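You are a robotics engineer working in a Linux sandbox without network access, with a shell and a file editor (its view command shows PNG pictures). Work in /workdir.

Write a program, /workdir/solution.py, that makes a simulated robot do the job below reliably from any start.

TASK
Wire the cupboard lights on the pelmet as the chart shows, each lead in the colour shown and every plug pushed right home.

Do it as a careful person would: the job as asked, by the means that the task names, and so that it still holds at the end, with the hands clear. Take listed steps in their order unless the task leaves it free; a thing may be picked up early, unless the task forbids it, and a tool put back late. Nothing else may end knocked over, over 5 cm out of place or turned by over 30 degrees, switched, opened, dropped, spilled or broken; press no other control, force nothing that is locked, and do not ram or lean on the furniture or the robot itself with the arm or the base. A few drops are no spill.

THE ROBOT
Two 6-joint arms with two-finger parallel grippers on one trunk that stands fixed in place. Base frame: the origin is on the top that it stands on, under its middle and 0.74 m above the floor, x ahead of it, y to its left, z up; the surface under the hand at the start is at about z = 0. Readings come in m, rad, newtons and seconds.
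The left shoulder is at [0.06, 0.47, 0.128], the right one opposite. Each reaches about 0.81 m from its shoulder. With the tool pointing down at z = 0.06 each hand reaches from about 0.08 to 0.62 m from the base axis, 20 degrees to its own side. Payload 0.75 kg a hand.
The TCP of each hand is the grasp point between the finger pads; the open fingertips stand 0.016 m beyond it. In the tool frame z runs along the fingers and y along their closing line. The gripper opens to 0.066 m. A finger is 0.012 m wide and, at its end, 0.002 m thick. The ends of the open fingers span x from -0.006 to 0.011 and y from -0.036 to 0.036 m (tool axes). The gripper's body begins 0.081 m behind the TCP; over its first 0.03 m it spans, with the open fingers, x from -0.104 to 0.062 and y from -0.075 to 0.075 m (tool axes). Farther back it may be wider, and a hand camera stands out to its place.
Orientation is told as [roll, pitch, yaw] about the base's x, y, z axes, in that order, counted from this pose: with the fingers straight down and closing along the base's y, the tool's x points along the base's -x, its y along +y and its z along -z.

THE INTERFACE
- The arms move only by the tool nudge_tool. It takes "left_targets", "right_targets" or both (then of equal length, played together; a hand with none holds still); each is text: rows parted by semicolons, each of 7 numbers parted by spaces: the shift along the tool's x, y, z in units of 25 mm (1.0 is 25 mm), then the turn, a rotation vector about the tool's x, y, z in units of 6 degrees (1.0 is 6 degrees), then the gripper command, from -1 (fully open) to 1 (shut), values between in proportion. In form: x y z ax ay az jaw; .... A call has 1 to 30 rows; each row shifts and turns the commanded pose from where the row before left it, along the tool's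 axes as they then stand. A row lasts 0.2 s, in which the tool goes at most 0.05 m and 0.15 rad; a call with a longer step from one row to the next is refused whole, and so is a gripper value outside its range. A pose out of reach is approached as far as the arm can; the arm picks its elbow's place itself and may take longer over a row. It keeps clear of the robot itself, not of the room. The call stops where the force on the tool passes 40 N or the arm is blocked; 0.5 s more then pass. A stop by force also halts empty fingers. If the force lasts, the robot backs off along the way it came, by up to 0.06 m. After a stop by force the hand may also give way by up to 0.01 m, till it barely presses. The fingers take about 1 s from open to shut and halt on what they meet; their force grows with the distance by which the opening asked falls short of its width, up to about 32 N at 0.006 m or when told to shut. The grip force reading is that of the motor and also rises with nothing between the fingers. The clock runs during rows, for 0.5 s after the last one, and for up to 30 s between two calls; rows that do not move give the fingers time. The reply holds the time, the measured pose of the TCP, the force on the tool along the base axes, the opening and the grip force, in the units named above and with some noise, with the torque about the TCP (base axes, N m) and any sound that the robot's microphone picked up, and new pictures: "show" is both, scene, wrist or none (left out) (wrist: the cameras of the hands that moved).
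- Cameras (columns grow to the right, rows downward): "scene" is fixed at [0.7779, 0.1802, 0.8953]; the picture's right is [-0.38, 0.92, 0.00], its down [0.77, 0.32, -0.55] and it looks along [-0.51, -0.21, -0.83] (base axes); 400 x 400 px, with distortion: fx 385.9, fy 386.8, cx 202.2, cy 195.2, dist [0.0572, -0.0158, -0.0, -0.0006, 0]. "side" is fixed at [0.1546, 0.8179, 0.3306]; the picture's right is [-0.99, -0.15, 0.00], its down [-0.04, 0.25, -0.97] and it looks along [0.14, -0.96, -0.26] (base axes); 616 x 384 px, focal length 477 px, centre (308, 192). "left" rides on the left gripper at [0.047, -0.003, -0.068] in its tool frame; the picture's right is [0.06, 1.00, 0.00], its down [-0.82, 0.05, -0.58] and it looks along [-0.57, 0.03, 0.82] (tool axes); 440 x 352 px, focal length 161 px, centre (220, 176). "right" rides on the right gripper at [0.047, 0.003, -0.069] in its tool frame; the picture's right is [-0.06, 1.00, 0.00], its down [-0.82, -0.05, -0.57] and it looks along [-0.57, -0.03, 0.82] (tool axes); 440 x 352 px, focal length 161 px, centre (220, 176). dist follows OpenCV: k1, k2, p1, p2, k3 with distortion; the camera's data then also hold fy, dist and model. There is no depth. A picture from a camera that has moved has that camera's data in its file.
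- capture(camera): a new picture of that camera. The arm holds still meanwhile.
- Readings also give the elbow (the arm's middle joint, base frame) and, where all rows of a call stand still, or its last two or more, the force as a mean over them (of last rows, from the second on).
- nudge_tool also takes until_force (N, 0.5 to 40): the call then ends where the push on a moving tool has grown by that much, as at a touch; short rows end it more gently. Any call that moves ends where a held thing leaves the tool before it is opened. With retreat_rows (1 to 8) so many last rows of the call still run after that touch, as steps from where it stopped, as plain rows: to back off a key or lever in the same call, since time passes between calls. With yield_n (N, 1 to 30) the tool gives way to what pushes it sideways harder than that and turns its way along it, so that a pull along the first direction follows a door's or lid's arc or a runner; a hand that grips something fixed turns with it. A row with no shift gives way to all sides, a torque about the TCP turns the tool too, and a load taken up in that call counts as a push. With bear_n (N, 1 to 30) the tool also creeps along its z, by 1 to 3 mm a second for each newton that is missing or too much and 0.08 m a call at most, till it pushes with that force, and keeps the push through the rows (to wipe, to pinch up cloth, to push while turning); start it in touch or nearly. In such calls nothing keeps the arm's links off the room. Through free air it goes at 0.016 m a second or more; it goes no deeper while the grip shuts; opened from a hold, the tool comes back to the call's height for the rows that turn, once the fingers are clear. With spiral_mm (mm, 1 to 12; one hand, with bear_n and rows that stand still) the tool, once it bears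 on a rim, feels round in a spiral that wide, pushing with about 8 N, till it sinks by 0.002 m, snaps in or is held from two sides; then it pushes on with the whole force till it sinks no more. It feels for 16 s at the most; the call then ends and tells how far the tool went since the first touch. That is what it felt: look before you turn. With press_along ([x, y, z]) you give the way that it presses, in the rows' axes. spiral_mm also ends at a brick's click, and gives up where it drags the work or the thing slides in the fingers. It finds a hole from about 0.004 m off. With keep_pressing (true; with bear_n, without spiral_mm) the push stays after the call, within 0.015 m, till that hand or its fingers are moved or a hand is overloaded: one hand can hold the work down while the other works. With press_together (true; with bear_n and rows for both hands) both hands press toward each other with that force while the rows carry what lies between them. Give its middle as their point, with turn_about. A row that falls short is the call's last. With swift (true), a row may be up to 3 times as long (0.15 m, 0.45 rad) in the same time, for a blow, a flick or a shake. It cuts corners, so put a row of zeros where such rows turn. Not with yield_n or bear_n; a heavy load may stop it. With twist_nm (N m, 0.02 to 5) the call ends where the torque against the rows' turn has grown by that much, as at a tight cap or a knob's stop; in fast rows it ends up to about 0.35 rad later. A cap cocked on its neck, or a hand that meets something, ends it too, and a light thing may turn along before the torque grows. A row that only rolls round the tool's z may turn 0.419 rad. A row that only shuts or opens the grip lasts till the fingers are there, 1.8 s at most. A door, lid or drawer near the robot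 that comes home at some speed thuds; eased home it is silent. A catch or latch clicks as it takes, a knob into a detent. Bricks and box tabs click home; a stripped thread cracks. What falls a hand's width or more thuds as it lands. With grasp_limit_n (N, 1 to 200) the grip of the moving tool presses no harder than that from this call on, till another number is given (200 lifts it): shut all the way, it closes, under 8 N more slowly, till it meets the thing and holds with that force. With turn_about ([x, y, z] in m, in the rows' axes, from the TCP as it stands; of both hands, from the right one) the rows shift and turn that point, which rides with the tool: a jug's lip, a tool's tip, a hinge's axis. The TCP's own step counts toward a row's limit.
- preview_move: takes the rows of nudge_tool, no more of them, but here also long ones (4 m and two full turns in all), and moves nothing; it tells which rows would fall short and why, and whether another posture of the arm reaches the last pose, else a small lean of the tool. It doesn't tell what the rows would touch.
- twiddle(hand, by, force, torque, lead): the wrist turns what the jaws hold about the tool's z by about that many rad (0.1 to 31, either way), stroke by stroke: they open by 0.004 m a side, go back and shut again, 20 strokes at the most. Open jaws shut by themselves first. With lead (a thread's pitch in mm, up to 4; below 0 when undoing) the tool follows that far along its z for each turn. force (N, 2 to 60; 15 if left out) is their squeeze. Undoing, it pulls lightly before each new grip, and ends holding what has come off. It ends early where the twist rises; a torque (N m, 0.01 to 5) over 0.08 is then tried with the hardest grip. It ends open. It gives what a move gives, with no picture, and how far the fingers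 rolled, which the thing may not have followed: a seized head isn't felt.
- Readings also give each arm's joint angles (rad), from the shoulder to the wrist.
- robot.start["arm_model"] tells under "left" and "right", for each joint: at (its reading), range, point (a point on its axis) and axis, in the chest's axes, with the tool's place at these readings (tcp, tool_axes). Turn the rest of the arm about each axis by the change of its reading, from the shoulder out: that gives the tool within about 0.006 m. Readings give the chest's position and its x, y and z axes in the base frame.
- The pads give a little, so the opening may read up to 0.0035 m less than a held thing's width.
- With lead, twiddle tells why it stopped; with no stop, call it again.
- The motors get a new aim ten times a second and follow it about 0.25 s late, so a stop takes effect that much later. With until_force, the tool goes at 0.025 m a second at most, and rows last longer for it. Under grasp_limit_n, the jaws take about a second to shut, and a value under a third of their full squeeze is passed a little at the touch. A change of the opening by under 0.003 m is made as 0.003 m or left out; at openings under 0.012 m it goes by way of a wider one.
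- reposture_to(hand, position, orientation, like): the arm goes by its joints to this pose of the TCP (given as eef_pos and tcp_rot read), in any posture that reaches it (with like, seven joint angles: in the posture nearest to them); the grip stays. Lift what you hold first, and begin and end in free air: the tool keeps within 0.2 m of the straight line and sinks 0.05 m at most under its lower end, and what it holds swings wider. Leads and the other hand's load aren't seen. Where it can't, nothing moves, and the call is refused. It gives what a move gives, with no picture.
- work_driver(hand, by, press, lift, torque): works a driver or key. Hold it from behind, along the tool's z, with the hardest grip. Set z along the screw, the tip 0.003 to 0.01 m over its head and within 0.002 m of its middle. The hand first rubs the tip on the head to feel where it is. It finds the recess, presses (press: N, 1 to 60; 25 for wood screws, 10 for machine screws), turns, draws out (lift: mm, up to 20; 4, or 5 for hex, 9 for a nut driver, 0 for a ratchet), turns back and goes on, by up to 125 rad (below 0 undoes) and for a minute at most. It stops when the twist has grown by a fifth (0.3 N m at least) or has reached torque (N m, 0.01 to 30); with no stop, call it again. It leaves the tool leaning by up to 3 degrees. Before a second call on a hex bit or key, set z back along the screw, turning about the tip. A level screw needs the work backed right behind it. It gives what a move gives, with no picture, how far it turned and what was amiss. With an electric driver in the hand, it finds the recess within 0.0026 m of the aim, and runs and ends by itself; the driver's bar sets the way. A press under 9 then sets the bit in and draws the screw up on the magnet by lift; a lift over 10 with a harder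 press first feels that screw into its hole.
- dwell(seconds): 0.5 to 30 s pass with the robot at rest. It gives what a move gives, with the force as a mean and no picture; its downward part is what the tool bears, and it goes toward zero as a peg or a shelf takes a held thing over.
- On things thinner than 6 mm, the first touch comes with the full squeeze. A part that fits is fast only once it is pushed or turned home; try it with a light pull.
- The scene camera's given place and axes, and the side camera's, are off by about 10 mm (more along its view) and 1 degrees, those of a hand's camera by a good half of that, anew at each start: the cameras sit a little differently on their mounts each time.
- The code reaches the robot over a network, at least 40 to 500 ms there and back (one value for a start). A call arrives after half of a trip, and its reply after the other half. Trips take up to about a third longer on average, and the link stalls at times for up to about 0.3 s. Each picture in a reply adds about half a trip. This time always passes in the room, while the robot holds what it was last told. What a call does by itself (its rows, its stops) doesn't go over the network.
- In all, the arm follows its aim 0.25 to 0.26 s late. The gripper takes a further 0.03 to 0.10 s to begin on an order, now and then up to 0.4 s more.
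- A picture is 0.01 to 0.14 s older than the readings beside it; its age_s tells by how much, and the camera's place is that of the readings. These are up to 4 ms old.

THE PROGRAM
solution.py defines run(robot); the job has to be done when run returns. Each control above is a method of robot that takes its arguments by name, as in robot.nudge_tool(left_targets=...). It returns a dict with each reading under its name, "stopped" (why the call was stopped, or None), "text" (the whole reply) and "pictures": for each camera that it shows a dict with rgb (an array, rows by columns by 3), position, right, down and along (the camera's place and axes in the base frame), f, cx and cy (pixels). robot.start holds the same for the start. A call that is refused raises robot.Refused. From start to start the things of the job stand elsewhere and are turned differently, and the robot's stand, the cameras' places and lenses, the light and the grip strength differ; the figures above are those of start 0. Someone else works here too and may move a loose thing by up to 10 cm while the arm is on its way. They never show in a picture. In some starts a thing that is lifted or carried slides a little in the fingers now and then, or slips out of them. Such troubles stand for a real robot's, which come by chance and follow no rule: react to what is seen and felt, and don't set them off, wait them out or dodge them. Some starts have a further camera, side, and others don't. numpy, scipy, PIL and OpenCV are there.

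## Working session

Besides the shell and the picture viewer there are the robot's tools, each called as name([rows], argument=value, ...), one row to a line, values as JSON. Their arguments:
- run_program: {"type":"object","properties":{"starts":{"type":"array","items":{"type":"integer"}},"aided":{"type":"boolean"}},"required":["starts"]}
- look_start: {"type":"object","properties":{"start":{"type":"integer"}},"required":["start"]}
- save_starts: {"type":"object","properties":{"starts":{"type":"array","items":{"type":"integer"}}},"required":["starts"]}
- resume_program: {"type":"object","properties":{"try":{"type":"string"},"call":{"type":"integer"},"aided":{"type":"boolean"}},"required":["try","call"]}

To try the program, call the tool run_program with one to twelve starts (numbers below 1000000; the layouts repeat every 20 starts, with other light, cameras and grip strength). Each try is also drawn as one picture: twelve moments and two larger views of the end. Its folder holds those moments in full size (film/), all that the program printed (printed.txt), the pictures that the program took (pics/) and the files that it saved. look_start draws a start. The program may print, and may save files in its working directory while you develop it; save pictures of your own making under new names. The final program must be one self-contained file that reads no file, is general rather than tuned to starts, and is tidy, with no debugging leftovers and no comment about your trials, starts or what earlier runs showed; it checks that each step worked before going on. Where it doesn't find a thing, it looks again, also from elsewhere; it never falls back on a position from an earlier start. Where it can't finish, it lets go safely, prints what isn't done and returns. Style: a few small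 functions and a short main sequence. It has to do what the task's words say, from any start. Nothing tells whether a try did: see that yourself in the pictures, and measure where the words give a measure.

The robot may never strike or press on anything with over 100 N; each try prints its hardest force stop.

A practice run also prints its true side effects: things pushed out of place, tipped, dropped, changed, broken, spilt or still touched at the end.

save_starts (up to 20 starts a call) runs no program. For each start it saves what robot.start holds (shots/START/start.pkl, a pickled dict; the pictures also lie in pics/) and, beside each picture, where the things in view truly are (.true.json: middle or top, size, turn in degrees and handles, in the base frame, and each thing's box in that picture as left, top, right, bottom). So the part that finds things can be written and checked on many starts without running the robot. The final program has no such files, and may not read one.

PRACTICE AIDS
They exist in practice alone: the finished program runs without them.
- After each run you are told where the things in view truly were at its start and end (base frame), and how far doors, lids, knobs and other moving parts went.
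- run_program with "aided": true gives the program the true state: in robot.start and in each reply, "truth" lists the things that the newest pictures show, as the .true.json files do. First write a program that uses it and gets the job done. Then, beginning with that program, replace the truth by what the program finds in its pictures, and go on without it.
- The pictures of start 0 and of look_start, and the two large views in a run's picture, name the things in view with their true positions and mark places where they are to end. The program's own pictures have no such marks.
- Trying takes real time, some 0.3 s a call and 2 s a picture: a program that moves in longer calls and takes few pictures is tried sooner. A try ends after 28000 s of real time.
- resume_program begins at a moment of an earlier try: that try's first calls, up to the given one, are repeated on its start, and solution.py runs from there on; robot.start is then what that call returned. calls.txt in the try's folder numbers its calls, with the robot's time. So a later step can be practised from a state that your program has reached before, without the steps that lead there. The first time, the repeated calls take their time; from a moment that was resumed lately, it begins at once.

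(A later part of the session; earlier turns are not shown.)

run_program(starts=[60,61,62,63,65,67,68,72,73,75,78,79])

```text
start 60: the program ran to its end; ended at 1397 s after 614 calls; force stops 12, the hardest at 40 N; side effects: none; picture: runs/024_start60/film.png
truly, at the start (base frame, m): red lead middle [0.195, 0.293, 0.003]; red plug middle [0.311, 0.334, 0.007], turned -80.0 degrees; red plug middle [0.309, 0.275, 0.007], turned -82.0 degrees; blue lead middle [0.262, 0.228, 0.003]; blue plug middle [0.384, 0.231, 0.007], turned -101.0 degrees; blue plug middle [0.371, 0.177, 0.007], turned -101.0 degrees; red lead middle [0.264, 0.062, 0.003]; red plug middle [0.365, 0.125, 0.007], turned -71.0 degrees; red plug middle [0.383, 0.072, 0.007], turned -71.0 degrees; white lead middle [0.234, -0.048, 0.003]; white plug middle [0.349, -0.009, 0.007], turned -85.0 degrees; white plug middle [0.354, -0.065, 0.007], turned -85.0 degrees; white lead middle [0.277, -0.177, 0.004]; white plug middle [0.394, -0.156, 0.007], turned -92.0 degrees; white plug middle [0.394, -0.211, 0.007], turned -98.0 degrees; blue lead middle [0.243, -0.233, 0.003]
truly, at the end (base frame, m): red lead middle [0.338, 0.239, 0.015]; red plug middle [0.452, 0.264, 0.034], turned -90.0 degrees; red plug middle [0.452, 0.198, 0.034], turned -90.0 degrees; blue lead middle [0.337, 0.067, 0.015]; blue plug middle [0.454, 0.096, 0.034], turned -90.0 degrees; blue plug middle [0.454, 0.033, 0.034], turned -90.0 degrees; red lead middle [0.348, 0.052, 0.016]; red plug middle [0.452, 0.162, 0.034], turned -89.0 degrees; red plug middle [0.452, -0.054, 0.034], turned -90.0 degrees; white lead middle [0.338, -0.05, 0.015]; white plug middle [0.454, -0.003, 0.034],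 turned -90.0 degrees; white plug middle [0.454, -0.09, 0.034], turned -90.0 degrees; white lead middle [0.338, -0.166, 0.016]; white plug middle [0.454, -0.126, 0.034], turned -90.0 degrees; white plug middle [0.454, -0.213, 0.034], turned -90.0 degrees; blue lead middle [0.341, -0.263, 0.015]
Not done: the white lead between sockets 10 and 14 from the left.
calls 614 robot s 1397 real s 2042

start 61: the program ran to its end; ended at 1093 s after 575 calls; force stops 9, the hardest at 42 N; side effects: none; picture: runs/024_start61/film.png
truly, at the start (base frame, m): red lead middle [0.181, 0.303, 0.003]; red plug middle [0.273, 0.379, 0.007], turned -64.0 degrees; red plug middle [0.297, 0.329, 0.007], turned -64.0 degrees; blue lead middle [0.096, 0.204, 0.004]; blue plug middle [0.207, 0.253, 0.007], turned -79.0 degrees; blue plug middle [0.217, 0.198, 0.007], turned -79.0 degrees; red lead middle [0.167, 0.165, 0.003]; red plug middle [0.284, 0.141, 0.007], turned -115.0 degrees; red plug middle [0.26, 0.09, 0.007], turned -115.0 degrees; white lead middle [0.161, -0.036, 0.003]; white plug middle [0.274, 0.009, 0.007], turned -82.0 degrees; white plug middle [0.282, -0.046, 0.007], turned -82.0 degrees; white lead middle [0.176, -0.159, 0.003]; white plug middle [0.288, -0.11, 0.007], turned -79.0 degrees; white plug middle [0.297, -0.165, 0.007], turned -80.0 degrees; blue lead middle [0.103, -0.23, 0.003]
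truly, at the end (base frame, m): red lead middle [0.237, 0.275, 0.015]; red plug middle [0.352, 0.314, 0.033], turned -90.0 degrees; red plug middle [0.352, 0.248, 0.034], turned -90.0 degrees; blue lead middle [0.238, 0.108, 0.017]; blue plug middle [0.354, 0.146, 0.034], turned -90.0 degrees; blue plug middle [0.354, 0.083, 0.034], turned -90.0 degrees; red lead middle [0.248, 0.102, 0.016]; red plug middle [0.352, 0.212, 0.034], turned -90.0 degrees; red plug middle [0.352, -0.004, 0.034], turned -90.0 degrees; white lead middle [0.238, 0.007, 0.015]; white plug middle [0.354, 0.047, 0.034], turned -90.0 degrees; white plug middle [0.354, -0.04, 0.034], turned -90.0 degrees; white lead middle [0.238, -0.116, 0.016]; white plug middle [0.354, -0.076, 0.034], turned -90.0 degrees; white plug middle [0.354, -0.163, 0.034], turned -90.0 degrees; blue lead middle [0.238, -0.225, 0.015]
calls 575 robot s 1093 real s 1660

start 62: the program ran to its end; ended at 1129 s after 610 calls; force stops 9, the hardest at 40 N; side effects: none; picture: runs/024_start62/film.png
truly, at the start (base frame, m): red lead middle [0.277, 0.446, 0.003]; red plug middle [0.396, 0.444, 0.007], turned -105.0 degrees; red plug middle [0.382, 0.39, 0.007], turned -105.0 degrees; blue lead middle [0.178, 0.233, 0.003]; blue plug middle [0.299, 0.225, 0.007], turned -108.0 degrees; blue plug middle [0.282, 0.171, 0.007], turned -108.0 degrees; red lead middle [0.284, 0.197, 0.004]; red plug middle [0.401, 0.201, 0.007], turned -100.0 degrees; red plug middle [0.391, 0.145, 0.007], turned -100.0 degrees; white lead middle [0.259, 0.011, 0.003]; white plug middle [0.365, 0.07, 0.007], turned -74.0 degrees; white plug middle [0.38, 0.016, 0.007], turned -74.0 degrees; white lead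 middle [0.299, -0.101, 0.003]; white plug middle [0.411, -0.056, 0.007], turned -84.0 degrees; white plug middle [0.417, -0.112, 0.007], turned -84.0 degrees; blue lead middle [0.203, -0.129, 0.003]
truly, at the end (base frame, m): red lead middle [0.337, 0.326, 0.015]; red plug middle [0.451, 0.364, 0.033], turned -90.0 degrees; red plug middle [0.451, 0.298, 0.033], turned -90.0 degrees; blue lead middle [0.341, 0.153, 0.02]; blue plug middle [0.454, 0.196, 0.034], turned -90.0 degrees; blue plug middle [0.454, 0.133, 0.034], turned -90.0 degrees; red lead middle [0.348, 0.155, 0.022]; red plug middle [0.451, 0.262, 0.034], turned -89.0 degrees; red plug middle [0.452, 0.046, 0.034], turned -90.0 degrees; white lead middle [0.338, 0.049, 0.016]; white plug middle [0.454, 0.097, 0.034], turned -90.0 degrees; white plug middle [0.454, 0.01, 0.034], turned -90.0 degrees; white lead middle [0.34, -0.075, 0.015]; white plug middle [0.454, -0.026, 0.034], turned -90.0 degrees; white plug middle [0.454, -0.113, 0.034], turned -90.0 degrees; blue lead middle [0.339, -0.167, 0.015]
calls 610 robot s 1129 real s 1743

start 63: the program ran to its end; ended at 1216 s after 619 calls; force stops 10, the hardest at 40 N; side effects: none; picture: runs/024_start63/film.png
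truly, at the start (base frame, m): red lead middle [0.21, 0.327, 0.003]; red plug middle [0.319, 0.376, 0.007], turned -79.0 degrees; red plug middle [0.329, 0.321, 0.007], turned -79.0 degrees; blue lead middle [0.299, 0.236, 0.003]; blue plug middle [0.408, 0.29, 0.007], turned -77.0 degrees; blue plug middle [0.421, 0.236, 0.007], turned -77.0 degrees; red lead middle [0.308, 0.093, 0.003]; red plug middle [0.424, 0.12, 0.007], turned -90.0 degrees; red plug middle [0.424, 0.064, 0.007], turned -90.0 degrees; white lead middle [0.237, -0.002, 0.003]; white plug middle [0.349, 0.044, 0.007], turned -81.0 degrees; white plug middle [0.358, -0.011, 0.007], turned -81.0 degrees; white lead middle [0.256, -0.128, 0.003]; white plug middle [0.374, -0.101, 0.007], turned -91.0 degrees; white plug middle [0.374, -0.157, 0.007], turned -91.0 degrees; blue lead middle [0.255, -0.274, 0.003]
truly, at the end (base frame, m): red lead middle [0.338, 0.276, 0.016]; red plug middle [0.452, 0.314, 0.034], turned -90.0 degrees; red plug middle [0.452, 0.248, 0.034], turned -90.0 degrees; blue lead middle [0.338, 0.108, 0.017]; blue plug middle [0.454, 0.146, 0.034], turned -90.0 degrees; blue plug middle [0.454, 0.083, 0.034], turned -90.0 degrees; red lead middle [0.348, 0.102, 0.016]; red plug middle [0.452, 0.212, 0.034], turned -89.0 degrees; red plug middle [0.452, -0.004, 0.034], turned -90.0 degrees; white lead middle [0.338, -0.001, 0.015]; white plug middle [0.454, 0.047, 0.034], turned -90.0 degrees; white plug middle [0.454, -0.04, 0.034], turned -90.0 degrees; white lead middle [0.338, -0.116, 0.016]; white plug middle [0.454, -0.076, 0.034], turned -90.0 degrees; white plug middle [0.454, -0.163, 0.034], turned -90.0 degrees; blue lead middle [0.338, -0.225, 0.015]
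calls 619 robot s 1216 real s 1764

start 65: the program ran to its end; ended at 1052 s after 571 calls; force stops 12, the hardest at 41 N; side effects: none; picture: runs/024_start65/film.png
truly, at the start (base frame, m): red lead middle [0.13, 0.319, 0.003]; red plug middle [0.241, 0.361, 0.007], turned -83.0 degrees; red plug middle [0.248, 0.306, 0.007], turned -83.0 degrees; blue lead middle [0.131, 0.233, 0.003]; blue plug middle [0.25, 0.255, 0.007], turned -93.0 degrees; blue plug middle [0.247, 0.199, 0.007], turned -93.0 degrees; red lead middle [0.122, 0.136, 0.003]; red plug middle [0.241, 0.136, 0.007], turned -103.0 degrees; red plug middle [0.228, 0.082, 0.007], turned -103.0 degrees; white lead middle [0.19, 0.009, 0.003]; white plug middle [0.31, 0.029, 0.007], turned -94.0 degrees; white plug middle [0.306, -0.027, 0.007], turned -94.0 degrees; white lead middle [0.172, -0.079, 0.003]; white plug middle [0.292, -0.068, 0.007], turned -98.0 degrees; white plug middle [0.284, -0.124, 0.007], turned -98.0 degrees; blue lead middle [0.052, -0.162, 0.003]
truly, at the end (base frame, m): red lead middle [0.238, 0.275, 0.016]; red plug middle [0.352, 0.314, 0.034], turned -90.0 degrees; red plug middle [0.352, 0.248, 0.034], turned -90.0 degrees; blue lead middle [0.238, 0.108, 0.017]; blue plug middle [0.354, 0.146, 0.034], turned -90.0 degrees; blue plug middle [0.354, 0.083, 0.034], turned -90.0 degrees; red lead middle [0.248, 0.102, 0.017]; red plug middle [0.352, 0.212, 0.034], turned -90.0 degrees; red plug middle [0.352, -0.004, 0.034], turned -90.0 degrees; white lead middle [0.238, 0.007, 0.015]; white plug middle [0.354, 0.047, 0.034], turned -90.0 degrees; white plug middle [0.354, -0.04, 0.034], turned -90.0 degrees; white lead middle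 [0.238, -0.123, 0.016]; white plug middle [0.354, -0.076, 0.034], turned -90.0 degrees; white plug middle [0.354, -0.163, 0.034], turned -90.0 degrees; blue lead middle [0.238, -0.225, 0.015]
calls 571 robot s 1052 real s 1631

start 67: the program ran to its end; ended at 1097 s after 583 calls; force stops 9, the hardest at 40 N; side effects: none; picture: runs/024_start67/film.png
truly, at the start (base frame, m): red lead middle [0.247, 0.308, 0.003]; red plug middle [0.342, 0.38, 0.007], turned -66.0 degrees; red plug middle [0.364, 0.329, 0.007], turned -66.0 degrees; blue lead middle [0.263, 0.155, 0.003]; blue plug middle [0.356, 0.231, 0.007], turned -66.0 degrees; blue plug middle [0.383, 0.182, 0.007], turned -64.0 degrees; red lead middle [0.224, 0.104, 0.004]; red plug middle [0.343, 0.115, 0.007], turned -98.0 degrees; red plug middle [0.335, 0.059, 0.007], turned -98.0 degrees; white lead middle [0.299, -0.044, 0.003]; white plug middle [0.408, 0.008, 0.007], turned -78.0 degrees; white plug middle [0.42, -0.046, 0.007], turned -78.0 degrees; white lead middle [0.298, -0.161, 0.003]; white plug middle [0.401, -0.097, 0.007], turned -71.0 degrees; white plug middle [0.418, -0.15, 0.007], turned -73.0 degrees; blue lead middle [0.285, -0.223, 0.003]
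truly, at the end (base frame, m): red lead middle [0.338, 0.275, 0.016]; red plug middle [0.452, 0.314, 0.034], turned -90.0 degrees; red plug middle [0.452, 0.248, 0.034], turned -90.0 degrees; blue lead middle [0.338, 0.108, 0.017]; blue plug middle [0.454, 0.146, 0.034], turned -90.0 degrees; blue plug middle [0.454, 0.083, 0.034], turned -90.0 degrees; red lead middle [0.348, 0.103, 0.017]; red plug middle [0.452, 0.212, 0.034], turned -90.0 degrees; red plug middle [0.452, -0.004, 0.034], turned -90.0 degrees; white lead middle [0.338, 0.008, 0.015]; white plug middle [0.454, 0.047, 0.034], turned -90.0 degrees; white plug middle [0.454, -0.04, 0.034], turned -90.0 degrees; white lead middle [0.34, -0.136, 0.016]; white plug middle [0.454, -0.076, 0.034], turned -90.0 degrees; white plug middle [0.454, -0.163, 0.034], turned -90.0 degrees; blue lead middle [0.338, -0.224, 0.016]
calls 583 robot s 1097 real s 1660

start 68: the program ran to its end; ended at 1439 s after 645 calls; force stops 13, the hardest at 45 N; side effects: none; picture: runs/024_start68/film.png
truly, at the start (base frame, m): red lead middle [0.193, 0.296, 0.003]; red plug middle [0.311, 0.313, 0.007], turned -96.0 degrees; red plug middle [0.306, 0.257, 0.007], turned -96.0 degrees; blue lead middle [0.162, 0.095, 0.003]; blue plug middle [0.278, 0.121, 0.007], turned -90.0 degrees; blue plug middle [0.282, 0.063, 0.007], turned -90.0 degrees; red lead middle [0.238, 0.043, 0.003]; red plug middle [0.343, 0.087, 0.007], turned -88.0 degrees; red plug middle [0.362, 0.032, 0.007], turned -81.0 degrees; white lead middle [0.233, -0.058, 0.003]; white plug middle [0.359, -0.048, 0.007], turned -93.0 degrees; white plug middle [0.339, -0.101, 0.007], turned -97.0 degrees; white lead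 middle [0.237, -0.145, 0.003]; white plug middle [0.353, -0.151, 0.007], turned -107.0 degrees; white plug middle [0.346, -0.207, 0.007], turned -110.0 degrees; blue lead middle [0.205, -0.267, 0.003]
truly, at the end (base frame, m): red lead middle [0.287, 0.225, 0.016]; red plug middle [0.402, 0.264, 0.034], turned -90.0 degrees; red plug middle [0.402, 0.198, 0.034], turned -90.0 degrees; blue lead middle [0.288, 0.059, 0.017]; blue plug middle [0.404, 0.096, 0.034], turned -90.0 degrees; blue plug middle [0.404, 0.033, 0.034], turned -90.0 degrees; red lead middle [0.298, 0.055, 0.017]; red plug middle [0.402, 0.162, 0.034], turned -90.0 degrees; red plug middle [0.402, -0.054, 0.034], turned -90.0 degrees; white lead middle [0.288, -0.043, 0.015]; white plug middle [0.404, -0.003, 0.034], turned -90.0 degrees; white plug middle [0.404, -0.09, 0.034], turned -90.0 degrees; white lead middle [0.288, -0.166, 0.015]; white plug middle [0.404, -0.126, 0.034], turned -90.0 degrees; white plug middle [0.404, -0.213, 0.034], turned -90.0 degrees; blue lead middle [0.288, -0.276, 0.016]
calls 645 robot s 1439 real s 2062

start 72: the program ran to its end; ended at 1068 s after 569 calls; force stops 13, the hardest at 40 N; side effects: none; picture: runs/024_start72/film.png
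truly, at the start (base frame, m): red lead middle [0.11, 0.301, 0.004]; red plug middle [0.197, 0.369, 0.007], turned -76.0 degrees; red plug middle [0.241, 0.308, 0.007], turned -72.0 degrees; blue lead middle [0.162, 0.251, 0.003]; blue plug middle [0.29, 0.241, 0.007], turned -110.0 degrees; blue plug middle [0.254, 0.175, 0.007], turned -107.0 degrees; red lead middle [0.24, 0.184, 0.003]; red plug middle [0.358, 0.184, 0.007], turned -106.0 degrees; red plug middle [0.346, 0.129, 0.007], turned -104.0 degrees; white lead middle [0.232, 0.038, 0.003]; white plug middle [0.353, 0.031, 0.007], turned -106.0 degrees; white plug middle [0.338, -0.022, 0.007], turned -106.0 degrees; white lead middle [0.214, -0.103, 0.003]; white plug middle [0.333, -0.081, 0.007], turned -93.0 degrees; white plug middle [0.331, -0.137, 0.007], turned -93.0 degrees; blue lead middle [0.213, -0.229, 0.003]
truly, at the end (base frame, m): red lead middle [0.287, 0.274, 0.016]; red plug middle [0.402, 0.314, 0.033], turned -90.0 degrees; red plug middle [0.402, 0.248, 0.034], turned -90.0 degrees; blue lead middle [0.288, 0.105, 0.016]; blue plug middle [0.404, 0.146, 0.034], turned -90.0 degrees; blue plug middle [0.404, 0.083, 0.034], turned -90.0 degrees; red lead middle [0.298, 0.104, 0.017]; red plug middle [0.402, 0.212, 0.034], turned -90.0 degrees; red plug middle [0.402, -0.004, 0.034], turned -90.0 degrees; white lead middle [0.288, 0.008, 0.016]; white plug middle [0.404, 0.047, 0.034], turned -90.0 degrees; white plug middle [0.404, -0.04, 0.034], turned -90.0 degrees; white lead middle [0.288, -0.124, 0.016]; white plug middle [0.404, -0.076, 0.034], turned -90.0 degrees; white plug middle [0.404, -0.163, 0.034], turned -90.0 degrees; blue lead middle [0.288, -0.227, 0.015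]
calls 569 robot s 1068 real s 1627

start 73: the program ran to its end; ended at 1188 s after 604 calls; force stops 17, the hardest at 43 N; side effects: none; picture: runs/024_start73/film.png
truly, at the start (base frame, m): red lead middle [0.26, 0.395, 0.003]; red plug middle [0.373, 0.355, 0.007], turned -123.0 degrees; red plug middle [0.343, 0.309, 0.007], turned -122.0 degrees; blue lead middle [0.299, 0.265, 0.003]; blue plug middle [0.417, 0.296, 0.007], turned -86.0 degrees; blue plug middle [0.417, 0.239, 0.007], turned -89.0 degrees; red lead middle [0.305, 0.137, 0.003]; red plug middle [0.418, 0.173, 0.007], turned -86.0 degrees; red plug middle [0.422, 0.118, 0.007], turned -86.0 degrees; white lead middle [0.281, 0.019, 0.003]; white plug middle [0.402, 0.016, 0.007], turned -105.0 degrees; white plug middle [0.388, -0.038, 0.007], turned -105.0 degrees; white lead middle [0.222, -0.075, 0.003]; white plug middle [0.343, -0.082, 0.007], turned -107.0 degrees; white plug middle [0.326, -0.136, 0.007], turned -107.0 degrees; blue lead middle [0.21, -0.223, 0.003]
truly, at the end (base frame, m): red lead middle [0.337, 0.275, 0.015]; red plug middle [0.452, 0.314, 0.034], turned -90.0 degrees; red plug middle [0.451, 0.248, 0.033], turned -90.0 degrees; blue lead middle [0.337, 0.108, 0.017]; blue plug middle [0.454, 0.146, 0.034], turned -90.0 degrees; blue plug middle [0.454, 0.083, 0.034], turned -90.0 degrees; red lead middle [0.348, 0.102, 0.016]; red plug middle [0.452, 0.212, 0.033], turned -90.0 degrees; red plug middle [0.451, -0.004, 0.034], turned -90.0 degrees; white lead middle [0.338, 0.007, 0.016]; white plug middle [0.454, 0.047, 0.034], turned -90.0 degrees; white plug middle [0.454, -0.04, 0.034], turned -90.0 degrees; white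 lead middle [0.338, -0.116, 0.015]; white plug middle [0.454, -0.076, 0.034], turned -90.0 degrees; white plug middle [0.454, -0.163, 0.034], turned -90.0 degrees; blue lead middle [0.418, -0.162, 0.033]
calls 604 robot s 1188 real s 1832

start 75: the program ran to its end; ended at 1166 s after 598 calls; force stops 10, the hardest at 40 N; side effects: none; picture: runs/024_start75/film.png
truly, at the start (base frame, m): red lead middle [0.274, 0.332, 0.003]; red plug middle [0.366, 0.409, 0.007], turned -64.0 degrees; red plug middle [0.391, 0.358, 0.007], turned -64.0 degrees; blue lead middle [0.255, 0.173, 0.003]; blue plug middle [0.361, 0.239, 0.007], turned -68.0 degrees; blue plug middle [0.372, 0.187, 0.007], turned -70.0 degrees; red lead middle [0.201, 0.013, 0.004]; red plug middle [0.311, 0.064, 0.007], turned -76.0 degrees; red plug middle [0.319, 0.009, 0.007], turned -81.0 degrees; white lead middle [0.281, 0.089, 0.004]; white plug middle [0.398, 0.099, 0.007], turned -101.0 degrees; white plug middle [0.398, 0.042, 0.007], turned -99.0 degrees; white lead middle [0.288, -0.035, 0.003]; white plug middle [0.406, -0.06, 0.007], turned -116.0 degrees; white plug middle [0.383, -0.111, 0.007], turned -115.0 degrees; blue lead middle [0.254, -0.236, 0.003]
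truly, at the end (base frame, m): red lead middle [0.337, 0.275, 0.016]; red plug middle [0.452, 0.314, 0.034], turned -90.0 degrees; red plug middle [0.452, 0.248, 0.034], turned -90.0 degrees; blue lead middle [0.337, 0.113, 0.016]; blue plug middle [0.454, 0.146, 0.034], turned -90.0 degrees; blue plug middle [0.454, 0.083, 0.034], turned -90.0 degrees; red lead middle [0.351, 0.088, 0.016]; red plug middle [0.452, 0.212, 0.034], turned -90.0 degrees; red plug middle [0.452, -0.004, 0.034], turned -90.0 degrees; white lead middle [0.343, 0.032, 0.017]; white plug middle [0.454, 0.047, 0.034], turned -90.0 degrees; white plug middle [0.454, -0.04, 0.034], turned -90.0 degrees; white lead middle [0.338, -0.123, 0.016]; white plug middle [0.454, -0.076, 0.034], turned -90.0 degrees; white plug middle [0.454, -0.163, 0.034], turned -90.0 degrees; blue lead middle [0.338, -0.237, 0.015]
calls 598 robot s 1166 real s 1754

start 78: the program ran to its end; ended at 1103 s after 568 calls; force stops 11, the hardest at 40 N; side effects: none; picture: runs/024_start78/film.png
truly, at the start (base frame, m): red lead middle [0.295, 0.401, 0.003]; red plug middle [0.408, 0.361, 0.007], turned -123.0 degrees; red plug middle [0.377, 0.314, 0.007], turned -123.0 degrees; blue lead middle [0.21, 0.178, 0.003]; blue plug middle [0.313, 0.242, 0.007], turned -71.0 degrees; blue plug middle [0.331, 0.189, 0.007], turned -71.0 degrees; red lead middle [0.3, 0.161, 0.003]; red plug middle [0.407, 0.201, 0.007], turned -79.0 degrees; red plug middle [0.418, 0.146, 0.007], turned -79.0 degrees; white lead middle [0.264, -0.011, 0.003]; white plug middle [0.363, 0.058, 0.007], turned -68.0 degrees; white plug middle [0.384, 0.006, 0.007], turned -68.0 degrees; white lead middle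 [0.21, -0.06, 0.003]; white plug middle [0.331, -0.068, 0.007], turned -106.0 degrees; white plug middle [0.315, -0.122, 0.007], turned -107.0 degrees; blue lead middle [0.258, -0.232, 0.003]
truly, at the end (base frame, m): red lead middle [0.338, 0.275, 0.016]; red plug middle [0.452, 0.314, 0.034], turned -90.0 degrees; red plug middle [0.452, 0.248, 0.034], turned -90.0 degrees; blue lead middle [0.345, 0.095, 0.016]; blue plug middle [0.454, 0.146, 0.034], turned -90.0 degrees; blue plug middle [0.454, 0.083, 0.034], turned -90.0 degrees; red lead middle [0.349, 0.099, 0.017]; red plug middle [0.452, 0.212, 0.034], turned -90.0 degrees; red plug middle [0.452, -0.004, 0.034], turned -90.0 degrees; white lead middle [0.341, -0.016, 0.015]; white plug middle [0.454, 0.047, 0.034], turned -90.0 degrees; white plug middle [0.454, -0.04, 0.034], turned -90.0 degrees; white lead middle [0.339, -0.113, 0.015]; white plug middle [0.454, -0.076, 0.034], turned -90.0 degrees; white plug middle [0.454, -0.163, 0.034], turned -90.0 degrees; blue lead middle [0.353, -0.252, 0.013]
calls 568 robot s 1103 real s 1697

start 79: the program ran to its end; ended at 1702 s after 854 calls; force stops 11, the hardest at 40 N; side effects: none; picture: runs/024_start79/film.png
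truly, at the start (base frame, m): red lead middle [0.114, 0.221, 0.004]; red plug middle [0.214, 0.287, 0.007], turned -70.0 degrees; red plug middle [0.232, 0.234, 0.007], turned -70.0 degrees; blue lead middle [0.194, 0.21, 0.003]; blue plug middle [0.304, 0.262, 0.007], turned -78.0 degrees; blue plug middle [0.316, 0.207, 0.007], turned -78.0 degrees; red lead middle [0.167, 0.122, 0.003]; red plug middle [0.287, 0.155, 0.007], turned -83.0 degrees; red plug middle [0.278, 0.099, 0.007], turned -84.0 degrees; white lead middle [0.158, 0.047, 0.003]; white plug middle [0.273, 0.036, 0.007], turned -111.0 degrees; white plug middle [0.266, -0.017, 0.007], turned -111.0 degrees; white lead middle [0.117, -0.126, 0.003]; white plug middle [0.23, -0.081, 0.007], turned -81.0 degrees; white plug middle [0.238, -0.136, 0.007], turned -81.0 degrees; blue lead middle [0.099, -0.241, 0.004]
truly, at the end (base frame, m): red lead middle [0.24, 0.281, 0.018]; red plug middle [0.352, 0.314, 0.034], turned -90.0 degrees; red plug middle [0.351, 0.248, 0.033], turned -90.0 degrees; blue lead middle [0.239, 0.133, 0.015]; blue plug middle [0.354, 0.147, 0.034], turned -91.0 degrees; blue plug middle [0.354, 0.084, 0.034], turned -91.0 degrees; red lead middle [0.248, 0.106, 0.015]; red plug middle [0.352, 0.212, 0.034], turned -90.0 degrees; red plug middle [0.352, -0.004, 0.034], turned -90.0 degrees; white lead middle [0.238, 0.007, 0.016]; white plug middle [0.354, 0.047, 0.034], turned -90.0 degrees; white plug middle [0.354, -0.04, 0.034], turned -90.0 degrees; white lead middle [0.238, -0.124, 0.016]; white plug middle [0.354, -0.076, 0.034], turned -90.0 degrees; white plug middle [0.354, -0.163, 0.034], turned -90.0 degrees; blue lead middle [0.238, -0.24, 0.015]
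calls 854 robot s 1702 real s 3015
```

```bash
cd /workdir && ls && cat chk.sh && ls runs 2>/dev/null | tail -20; ls -d */ | head -50
```

```text
an1.py
an2.py
ba.py
blend_t.py
build.py
cal.py
cal012.pkl
cal_t.py
chk.sh
cov.pkl
cov_t.py
cv.py
dp_t.py
ent.py
explib.py
fin.py
final_v1.py
hov.pkl
hov.py
kin.py
lag.py
lay.pkl
lay.py
mont.py
mp.py
off.py
pf.py
pics
plan_t.py
prs.py
reach_t.py
runs
sag.pkl
sag.py
sag2.py
sag3.py
shots
sm.py
solution.py
src
src_018
src_020
src_021
src_022
start0
t.py
tr.py
v
vw.py
python sm.py -b "$@" | grep -v "CAL" | sed 's/<INSPECT \[0,0,0,0,0,0,0,0,0,0,0,0,0,0\] free \[\]>/INSP-OK/' | sed -E 's/ E[-0-9.,]+ P(13|17|18|22|26|27|31):[0-9]+! R[-0-9.,]+( \[[0-9]+ force on the to\])? F[0-9]+/ ok/' | grep -v -E "^[0-9]+ [rwb]\([-0-9,]+\)>[0-9]+[lr][0-9]+( [ck]0.[0-9]+)*( E[-0-9.,]+ P7:-?[0-9]+)? ok( INSP-OK)?$" | cut -c1-220
for r in "$@"; do grep -c "INSPECT \[0, 0, 0, 0, 0, 0, 0, 0, 0, 0, 0, 0, 0, 0\] free \[\]" runs/$r/notes.txt; done | xargs
022_start50
022_start51
022_start54
022_start56
022_start57
022_start69
023_start50
023_start56
024_start60
024_start61
024_start62
024_start63
024_start65
024_start67
024_start68
024_start72
024_start73
024_start75
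024_start78
024_start79
pics/
runs/
shots/
src/
src_018/
src_020/
src_021/
src_022/
start0/
v/
```

```bash
cd /workdir && cat src/g_job.py
```

```text
def park(arm):
    """Bring an arm out of the other's way."""
    with attempt():
        arm.travel(hand((0.27, 0.34 * arm.outward, 0.2)))
        arm.reposture(hand((0.25, 0.38 * arm.outward, 0.22)))


def front_shots(arms, shift):
    """Pictures of the sockets from several sides."""
    shots = []
    for arm in arms:
        for x, y, *angles in ((0.33, 0.16, 0, 45, 0), (0.35, 0.30, -30, 40, 0), (0.35, 0.20, 0, 20, -20),
                              (0.33, 0.16, -40, 20, 0), (0.33, 0.10, 30, 25, 0), (0.36, 0.06, 0, 20, -25)):
            with attempt():
                angles = np.multiply(angles, DEG) * [arm.outward, 1, arm.outward]
                arm.travel(hand((x + shift, y * arm.outward, 0.12), *angles))
                shots.append(arm.shoot())
                dev_shot(*shots[-1])  #D
        park(arm)
    return shots


def calibrate(arms):
    """Find the pelmet and the arms' errors: of several first guesses, the one that explains the pictures best."""
    for shift in (0, -0.03, 0.02):
        guesses = [Calibration(distance) for distance in (0.36, 0.40, 0.44, 0.48)]
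        for shot, guess in itertools.product(front_shots(arms, shift), guesses):
            guess.update(*shot, range(14))
        best = max(guesses, key=lambda guess: guess.score)
        dev_note("CAL", [round(guess.score) for guess in guesses], best.mean[:3])  #D
        if best.score > 350:
            return best
    raise Setback("the sockets aren't found")


def survey(arm, free, shift):
    """Views of the arm's half of the table; the arm ends out of the other's way."""
    views, arm.opening = [], 0.066
    middle = 0.6 * arm.calibration.mean[0] + shift / 2
    for x, y, pitch in ((0.02, 0.12, 17), (-0.02, 0.12, -18), (-0.02, 0.36, -18), (0.02, 0.36, 17)):
        pose = hand((middle + x, (y + shift) * arm.outward, 0.21), pitch=pitch * DEG)
        with attempt():
            arm.travel(pose)
            views.append(arm.look(free))
    with attempt():
        arm.reposture(pose)
    return views


def hover(arm, goal, free):
    """A View from above a pose of the hand, and its map."""
    arm.opening = 0.05
    arm.travel(raised(goal, 0.04))
    view = arm.look(free)
    return view, TableMap([view], arm.calibration.pelmet(), set(range(14)) - free)


def locate(view, table, colour, plug):
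    """The exact spot of a plug in a close view, or None if it isn't there."""
    for spot in table.plugs(colour, plug[2] + np.arange(-24, 25, 4) * DEG):
        if close(spot, plug, 0.02) > 0.5:
            guess = lying(spot) @ frame((-2 * MM, 0, 0))
            pose = fit_plug(view, guess, np.array([3 * MM, 2 * MM, 0.2 * MM, 0.02, 0.02, 0.1]))
            dev_note("hover", spot[3], table.cover(np.r_[pose[:2, 3], np.arctan2(pose[1, 0], pose[0, 0])], 16))  #D
            return np.r_[pose[:2, 3], np.arctan2(pose[1, 0], pose[0, 0])]
    return None


def take(arm, goal, thinnest, thickest):
    """Bring the open fingers down round a thing and shut them. Where they land on it, they try again."""
    pads, arm.opening = (0, 0, 0.012), AJAR
    for _ in range(3):
        arm.move(raised(goal, 0.014), 0.4)
        for height in (0.004, 0, 0, 0):
            place = apply(raised(goal, height), pads)
            arm.creep(pads, place)
            error = apply(arm.pose(), pads) - place
            dev_note("   err", error / MM)  #D
            if error[2] > 3.5 * MM or height == 0 and np.all(abs(error) < (1.5 * MM, 1.5 * MM, MM)):
                break
        if np.linalg.norm(error) < 3.5 * MM:
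            arm.grip(0)
            dev_note("width", arm.width)  #D
            if thinnest < arm.width < thickest:
                return
            raise Setback("the fingers hold the wrong thing")
        dev_note("NOTE landed", error / MM)  #D
    raise Setback("something is in the fingers' way")


def pick(arm, plug):
    take(arm, lying(plug) @ GRIP, 10.5 * MM, 13.5 * MM)
    middle = apply(np.linalg.inv(arm.pose()), lying(plug)[:3, 3])
    arm.held = frame(middle * [1, 0, 1], turn_of(np.linalg.inv(GRIP)))


def tow(arm, table, colour, plug, free, skip):
    """Take a plug's cable where that lies alone, and draw the plug back to a spot with room. Returns that spot."""
    pinch = hand((0, 0, 10 * MM), pitch=10 * DEG)
    trail = [spot[:3] for spot in table.follow(colour, plug)[0][skip:skip + 28]
             if not cramped(arm.calibration.pelmet(), spot) and 2 * spot[0] - plug[0] > 0.08]
    if not trail:
        raise Setback("the cable can't be reached")
    spot = trail[np.argmin(table.rival(colour, trail) + 0.004 * np.arange(len(trail)))]
    near = hover(arm, lying(spot) @ pinch, free)[1]
    spot = near.centred(colour, spot)
    goal, room = lying(spot) @ pinch, table.room(spot[:2])
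    dev_note("NOTE tow", (spot[:2] / MM).round(), (room[:2] / MM).round(), near.rival(colour, spot) * 100)  #D
    if near.rival(colour, spot)[0] > 0.33:
        raise Setback("another cable is too near")
    take(arm, goal, 0.7 * MM, 3.5 * MM)
    arm.move(raised(arm.pose(), 8 * MM), 0.3)
    arm.move(lying(room) @ np.linalg.inv(lying(plug)) @ raised(goal, 8 * MM), 0.3)
    return room


def put_down(arm, spot):
    arm.relax()
    arm.move(frame((-0.025, 0, 0)) @ arm.pose(), 0.3)
    arm.travel(raised(lying(spot), 2 * MM) @ np.linalg.inv(arm.held))


def let_go(arm):
    arm.held = None
    with attempt():
        arm.relax()
    with attempt():
        arm.grip(AJAR)
        arm.move(arm.pose() @ frame((0, 0, -0.04)), 0.6)


class Insertion:
    """Putting the plug that an arm holds into a socket."""

    def __init__(self, arm, socket, roll, free):
        self.arm, self.pin, self.socket, self.roll, self.free = arm, PIN[COLOUR[socket]], socket, roll, free

    def mouth(self):
        return seat(self.arm.calibration.pelmet(), self.socket) @ frame(self.arm.bias + [BODY[0], 0, 0])

    def tip(self):
        """The pin's tip in the tool frame."""
        if self.arm.width < 8 * MM:
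            raise Setback("the plug has slipped out")
        return apply(self.arm.held, (BODY[0] + self.pin, 0, 0))

    def offset(self):
        """The pin's tip from the socket's mouth: inward, to the left and up."""
        return apply(np.linalg.inv(self.mouth()) @ self.arm.pose(), self.tip())

    def goal(self, depth, left=0.0, up=0.0):
        """The hand's pose with the pin's tip at this offset."""
        plug = frame(np.array([depth, left, up]), (self.roll, 0, 0))
        return self.mouth() @ plug @ np.linalg.inv(frame(self.tip(), turn_of(self.arm.held)))

    def sight(self):
        """Find the socket and the plug in one picture."""
        arm, spread = self.arm, np.array([2.5 * MM, 1 * MM, 0.7 * MM, 0.02, 0.09, 0.03])
        view = arm.look(self.free)
        arm.held = np.linalg.inv(arm.pose()) @ fit_plug(view, arm.pose() @ arm.held, spread)

    def shorten(self, excess):
        """The pin ends that much short of where it was thought: move the plug along the line of sight."""
        sight = self.tip() - self.arm.mount[:3, 3]
        self.arm.held = frame(-excess * sight / (sight @ self.arm.held[:3, 0])) @ self.arm.held

    def press(self, force):
        """Push, and tell how deep the pin is then."""
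        with attempt():
            self.arm.press(self.goal(*self.offset() + [MM, 0, 0]), self.tip(), self.mouth()[:3, 0], force)
        dev_note("press", force, self.offset() / MM, "snap" in self.arm.sounds)  #D
        return self.offset()[0]

    def enter(self, lift):
        """Creep up to the socket and on. Tells whether the pin went in."""
        for depth in (-5 * MM, -2 * MM, 5 * MM):
            self.arm.creep(self.tip(), apply(self.mouth(), (depth, 0, lift)), depth < 0)
        dev_note("entry", lift / MM, self.offset() / MM)  #D
        return self.press(7) > 1.8 * MM and self.press(13) > 4.2 * MM

    def push(self):
        """Push harder and harder till the plug snaps in, then the last bit home. Tells whether it snapped."""
        force = 13
        while "snap" not in self.arm.sounds:
            force += 4.5
            if force > 40:
                return False
            self.press(force)
        with attempt():
            self.arm.relax()
            dev_note("relaxed", (self.offset() + self.arm.bias) / MM - [self.pin / MM, 0, 0])  #D
            self.arm.bias += 0.4 * np.clip(self.offset() - [self.pin, 0, 0], -MM, MM)
            self.press(max(force + 2, 31))
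        return True

    def run(self):
        arm, pushes = self.arm, 0
        arm.travel(self.goal(-0.022))
        dev_drop(arm)  #D
        self.sight()
        for lift in np.array([0, 0, -1.5, 1.5, -3, 3]) * MM:
            arm.move(self.goal(-0.010), 0.2)
            self.sight()
            entered = self.enter(lift)
            if entered and self.push():
                return
            offset, pushes = self.offset(), pushes + entered
            arm.relax()
            arm.move(self.goal(-0.016, *offset[1:]), 0.2)
            if pushes == 2:
                break
            if not entered:
                self.shorten(np.clip(offset[0] - 0.5 * MM, -2 * MM, 2 * MM))
        raise Setback("the plug doesn't go in")


class Wiring:
    """What is known of the job: the free sockets, the latest views and where each socket's plug is."""

    def __init__(self, arms):
        self.arms, self.calibration = arms, None
        self.free, self.tries = set(range(14)), np.zeros(14, int)
        self.views, self.known, self.table = {}, {}, None
        self.misses = {colour: [] for colour in PIN}

    def begin(self):
        for arm in self.arms:
            arm.reposture(hand((0.25, 0.38 * arm.outward, 0.22)))
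        self.calibration = calibrate(self.arms)
        for arm in self.arms:
            arm.calibration = self.calibration
        self.look(self.arms)

    def look(self, arms, shift=0.0):
        for view in itertools.chain(*self.views.values()):
            view.worth = 1e-4
        for arm in arms:
            self.views[arm] = survey(arm, self.free, shift)

    def inspect(self):
        """Look along the sockets for plugs that have come out again."""
        shots = front_shots(self.arms, self.calibration.mean[0] - 0.45)
        empty = [socket for shot in shots for socket in self.calibration.update(*shot, range(14))[1]]
        dev_note("INSPECT", [empty.count(s) for s in range(14)], "free", sorted(self.free))  #D
        self.free |= {socket for socket in empty if empty.count(socket) > 1}
        if self.free:
            self.look(self.arms)

    def seats(self):
        pelmet = self.calibration.pelmet()
        return [np.r_[seat(pelmet, socket)[:2, 3], self.calibration.mean[2]] for socket in range(14)]

    def find(self):
        """The loose plugs in the latest views, by their sockets."""
        views, found = list(itertools.chain(*self.views.values())), {}
        self.table = TableMap(views, self.calibration.pelmet(), set(range(14)) - self.free)
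        dev_map(self.table)  #D
        for colour in PIN:
            found.update(identify(self.table, colour, self.seats(), self.free, self.known, self.misses[colour]))
        self.known.update(found)
        return found

    def choose(self):
        """The next move as (arm, socket, roll). Where plugs are missing, it looks again from elsewhere."""
        found = self.find()
        for shift in (0.04, -0.04, 0.07):
            if len(found) < len(self.free):
                dev_note("NOTE missing", sorted(self.free - set(found)))  #D
                self.look(self.arms, shift)
                found = self.find()
            costs = Order(self.seats(), self.known).costs(frozenset(self.free))
            dev_note("plan", "%.2f" % min(costs.values()))  #D
            if ADVERSE: costs = {s: np.random.rand() for s in costs}  #D
            for socket, plug in found.items():
                costs[socket] += 0.3 * max(self.tries[socket] - 1, 0) - 0.3 * plug[0]
                costs[socket] += 0.04 * (PARTNER[socket] in self.free)
            for socket in sorted(found, key=costs.get):
                arm, roll = reach(self.arms, self.calibration.pelmet(), found[socket], socket)
                if arm and self.tries[socket] < 10:
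                    return arm, socket, roll
        raise Setback("no further plug can be found and reached")

    def fetch(self, arm, socket):
        """Take a socket's plug into the hand; where something is in the fingers' way, draw it clear instead."""
        colour, plug, tries = COLOUR[socket], self.known[socket], self.tries[socket]
        with attempt():
            if cramped(self.calibration.pelmet(), plug):
                raise Setback("the plug lies too near the pelmet")
            view, table = hover(arm, lying(plug) @ GRIP, self.free)
            plug = locate(view, table, colour, plug)
            if plug is not None:
                self.known[socket] = plug
                pick(arm, plug)
                dev_note("risk", Order(self.seats(), self.known).risks(self.free)[socket])  #D
                # Near the pelmet, wired cables are off the table: the fingers catch them from farther aside.
                span = 16 if self.calibration.mean[0] - plug[0] < 0.1 else 7
                if table.cover(plug, span) < 0.25 or tries % 3 == 2:
                    return
        if plug is None or arm.width < 8 * MM:
            self.misses[colour].append(self.known.pop(socket))
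            raise Setback("the plug isn't there")
        let_go(arm)
        self.known[socket] = tow(arm, self.table, colour, plug, self.free, 3 + 4 * (tries % 4))

    def step(self, arm, socket, roll):
        """Take one plug to its socket. If it isn't in at the end, it lies on the table again."""
        dev_note("\nSTEP", COLOUR[socket], np.r_[self.known[socket][:4]], socket, arm.side, 99 if roll is None else roll / DEG)  #D
        arm.sounds = set()
        with attempt():
            self.fetch(arm, socket)
            if arm.held is not None and roll is not None:
                Insertion(arm, socket, roll, self.free).run()
                self.free.remove(socket)
                del self.known[socket]
        if socket in self.free and arm.held is not None and arm.width > 8 * MM:
            near = self.seats()[socket][0] - 0.09, 0 if roll is None else self.known[socket][1]
            self.known[socket] = self.table.room(near)
            with attempt():
                put_down(arm, self.known[socket])
        self.tries[socket] += 1
        let_go(arm)
        self.look([arm])
        if "pop" in arm.sounds or not self.free:
            self.inspect()


def run(robot):
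    wiring = Wiring([Arm(robot, side) for side in ("left", "right")])
    with attempt():
        wiring.begin()
        while wiring.free:
            wiring.step(*wiring.choose())
    for colour, *sockets in CHART:
        if wiring.free & set(sockets):
            print(f"Not done: the {colour} lead between sockets {sockets[0] + 1} and {sockets[1] + 1} from the left.")
```

```bash
cd /workdir && sh chk.sh 024_start60 024_start61 024_start62 024_start63 024_start65 024_start67 024_start68 024_start72 024_start73 024_start75 024_start78 024_start79
```

```text
== 024_start60
121 b(352,-261,-30)>11r0 s0.40 ok
156 b(330,-311,-30)>12r0 s0.43 E0.1,1,-1 P7:1 ok
234 w(390,-402,-48)>13r0 [237 isn't there]
249 w(390,-402,-48)>13r0 [252 isn't there] <264 missing [13]>
324 w(349,-7,18)>5r5 L2,4,5 ok
362 r(381,71,18)>6r0 L1,2,2 ok
507 r(369,143,30)>1l0 c0.49 k1.22 <523 tow 251,121,250,150,15> w2.6
579 r(245,118,-66)>1l0 ok [614 no further plug]
== 024_start61
48 w(276,8,6)>5l0 L2,-7,6 ok
158 w(304,-166,0)>10r0 E1.5,1,-0 P7:2 E2.5,0,-0 P17:7 [186 arm was blocked] P31:14! R0.7,-0.4,0.7 [190 force on the to] F15
338 r(305,329,24)>1l0 E3.3,-0,0 P17:10! R0.8,-0.1,-0.7 [359 arm was blocked] F11
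407 b(217,-215,0)>11r0 E3.6,-0,-1 P22:11 [429 arm was blocked] P26:15! R1.3,-1.0,0.2 [431 force on the to] F15
== 024_start62
153 w(390,9,12)>7l5 E3.8,0,0 P7:8 [171 arm was blocked] P13:14! R0.8,0.1,-0.6 [173 force on the to] F15
292 b(328,-125,-12)>11r0 E2.6,0,-1 P35:15! R1.7,-0.4,-1.1 [317 force on the to] F15
510 b(330,224,42)>3l0 c0.47 k1.24 <525 tow 279,170,250,198,15> w2.0
== 024_start63
454 w(419,-406,-54)>13r0 [454 lies too near t] <460 tow 398,-378,368,-397,15> w1.7
482 w(351,-415,-54)>13r0 s0.45 ok
== 024_start65
83 b(177,-128,60)>11r0 E4.0,-0,-1 P22:15! R1.8,-0.6,-1.2 [106 arm was blocked] F15
302 w(263,-375,-60)>13r0 T1.0 ok
475 r(251,307,6)>1l0 E2.7,0,-0 P22:10! R1.4,-0.2,-0.3 [497 arm was blocked] F10
== 024_start67
== 024_start68
48 w(365,-44,0)>5r0 E1.9,1,-1 P22:10 [70 force on the to] P26:11 [71 force on the to] P31:11 [72 force on the to] P35:17! R2.7,0.1,0.3 [74 force on the to] F16
329 b(286,66,0)>4l0 k0.33 E2.6,-1,-1 P22:9 [351 force on the to] P26:9 [352 force on the to] P31:9 [353 force on the to] P35:14! R1.0,-1.2,-0.7 [355 force on the to] F15
368 b(270,124,18)>3l0 c0.38 k1.15 <382 tow 238,103,226,144,29> w1.6
438 w(242,-289,-12)>9r0 c0.37 <453 tow 183,-275,182,-252,16> w1.3
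545 b(362,-264,-12)>11r0 E3.1,-0,-1 P26:14! R0.5,-1.1,-0.2 [568 arm was blocked] F14
== 024_start72
48 w(355,30,-18)>5l0 E3.0,-0,-1 P22:11 [69 force on the to] P26:11 [70 force on the to] P31:16! R1.8,-1.0,-0.4 [72 force on the to] F15
120 b(339,-209,6)>11r0 E1.5,2,-2 P26:15! R1.8,-0.7,-1.0 [143 arm was blocked] F16
== 024_start73
82 w(385,-45,-18)>7r0 E2.0,3,-1 P13:3 E0.9,4,3 P7:1 ok
134 r(421,116,6)>6l10 E1.5,0,-0 P22:6 [155 force on the to] P26:6 [156 force on the to] P31:6 [157 force on the to] P35:7 [158 force on the to] P40:10! R0.1,-0.8,-0.3 [160 force on the to] F10
503 w(274,-285,-6)>9r0 w12.5 H1.06:4,0,-0,-3° E1.5,0,-1 P26:10 [525 force on the to] P31:10 [526 force on the to] P35:14! R0.7,-0.6,-1.7 [528 force on the to] F14
== 024_start75
295 w(399,40,-6)>7r0 [304 out of reach]
430 r(305,94,72)>2l0 k1.00 ok
== 024_start78
291 w(376,-366,-42)>13r0 T1.0 s0.30 ok
502 r(411,359,6)>0l0 ok <INSPECT [1,0,0,0,0,0,0,0,0,0,0,0,0,0] free []>
== 024_start79
185 r(289,159,24)>2l0 E2.9,0,-1 P17:11! R1.4,-0.1,-1.0 [207 arm was blocked] F11
357 r(274,177,0)>1l0 c0.50 k0.86 <373 tow 177,192,130,182,24> w1.7
394 r(131,186,-60)>1l0 s0.43 c0.24 E2.4,-1,-1 P22:11! R2.1,-0.5,-2.2 [416 arm was blocked] F10
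500 w(209,-300,-36)>9r0 c0.25 <514 tow 147,-263,131,-292,18> w2.0 pop <INSPECT [0,0,0,0,0,0,0,0,0,6,0,0,4,2] free [9,13]>
651 w(181,-365,-78)>13r0 L7,10,6 L4,8,5 L4,7,4 [660 fingers' way] <667 tow 173,-330,139,-339,17> L5,7,7 L5,8,6 L4,9,6 [673 fingers' way]
686 w(181,-365,-78)>13r0 L5,9,9 L5,8,7 L5,9,9 [695 fingers' way] <701 tow 169,-315,135,-324,15> L3,9,11 L4,9,11 L4,10,11 [707 fingers' way]
719 w(181,-364,-78)>13r0 L4,6,6 L2,7,5 L2,6,4 [728 fingers' way] <735 tow 165,-299,131,-311,15> L2,6,5 L3,6,6 L3,4,6 [741 fingers' way]
754 w(181,-364,-78)>13r0 L4,5,5 L3,3,5 L3,5,5 [763 fingers' way] <770 tow 160,-284,126,-299,19> L2,5,6 L2,5,6 L3,5,6 [776 fingers' way]
0 1 1 1 1 1 1 1 1 1 0 1
```

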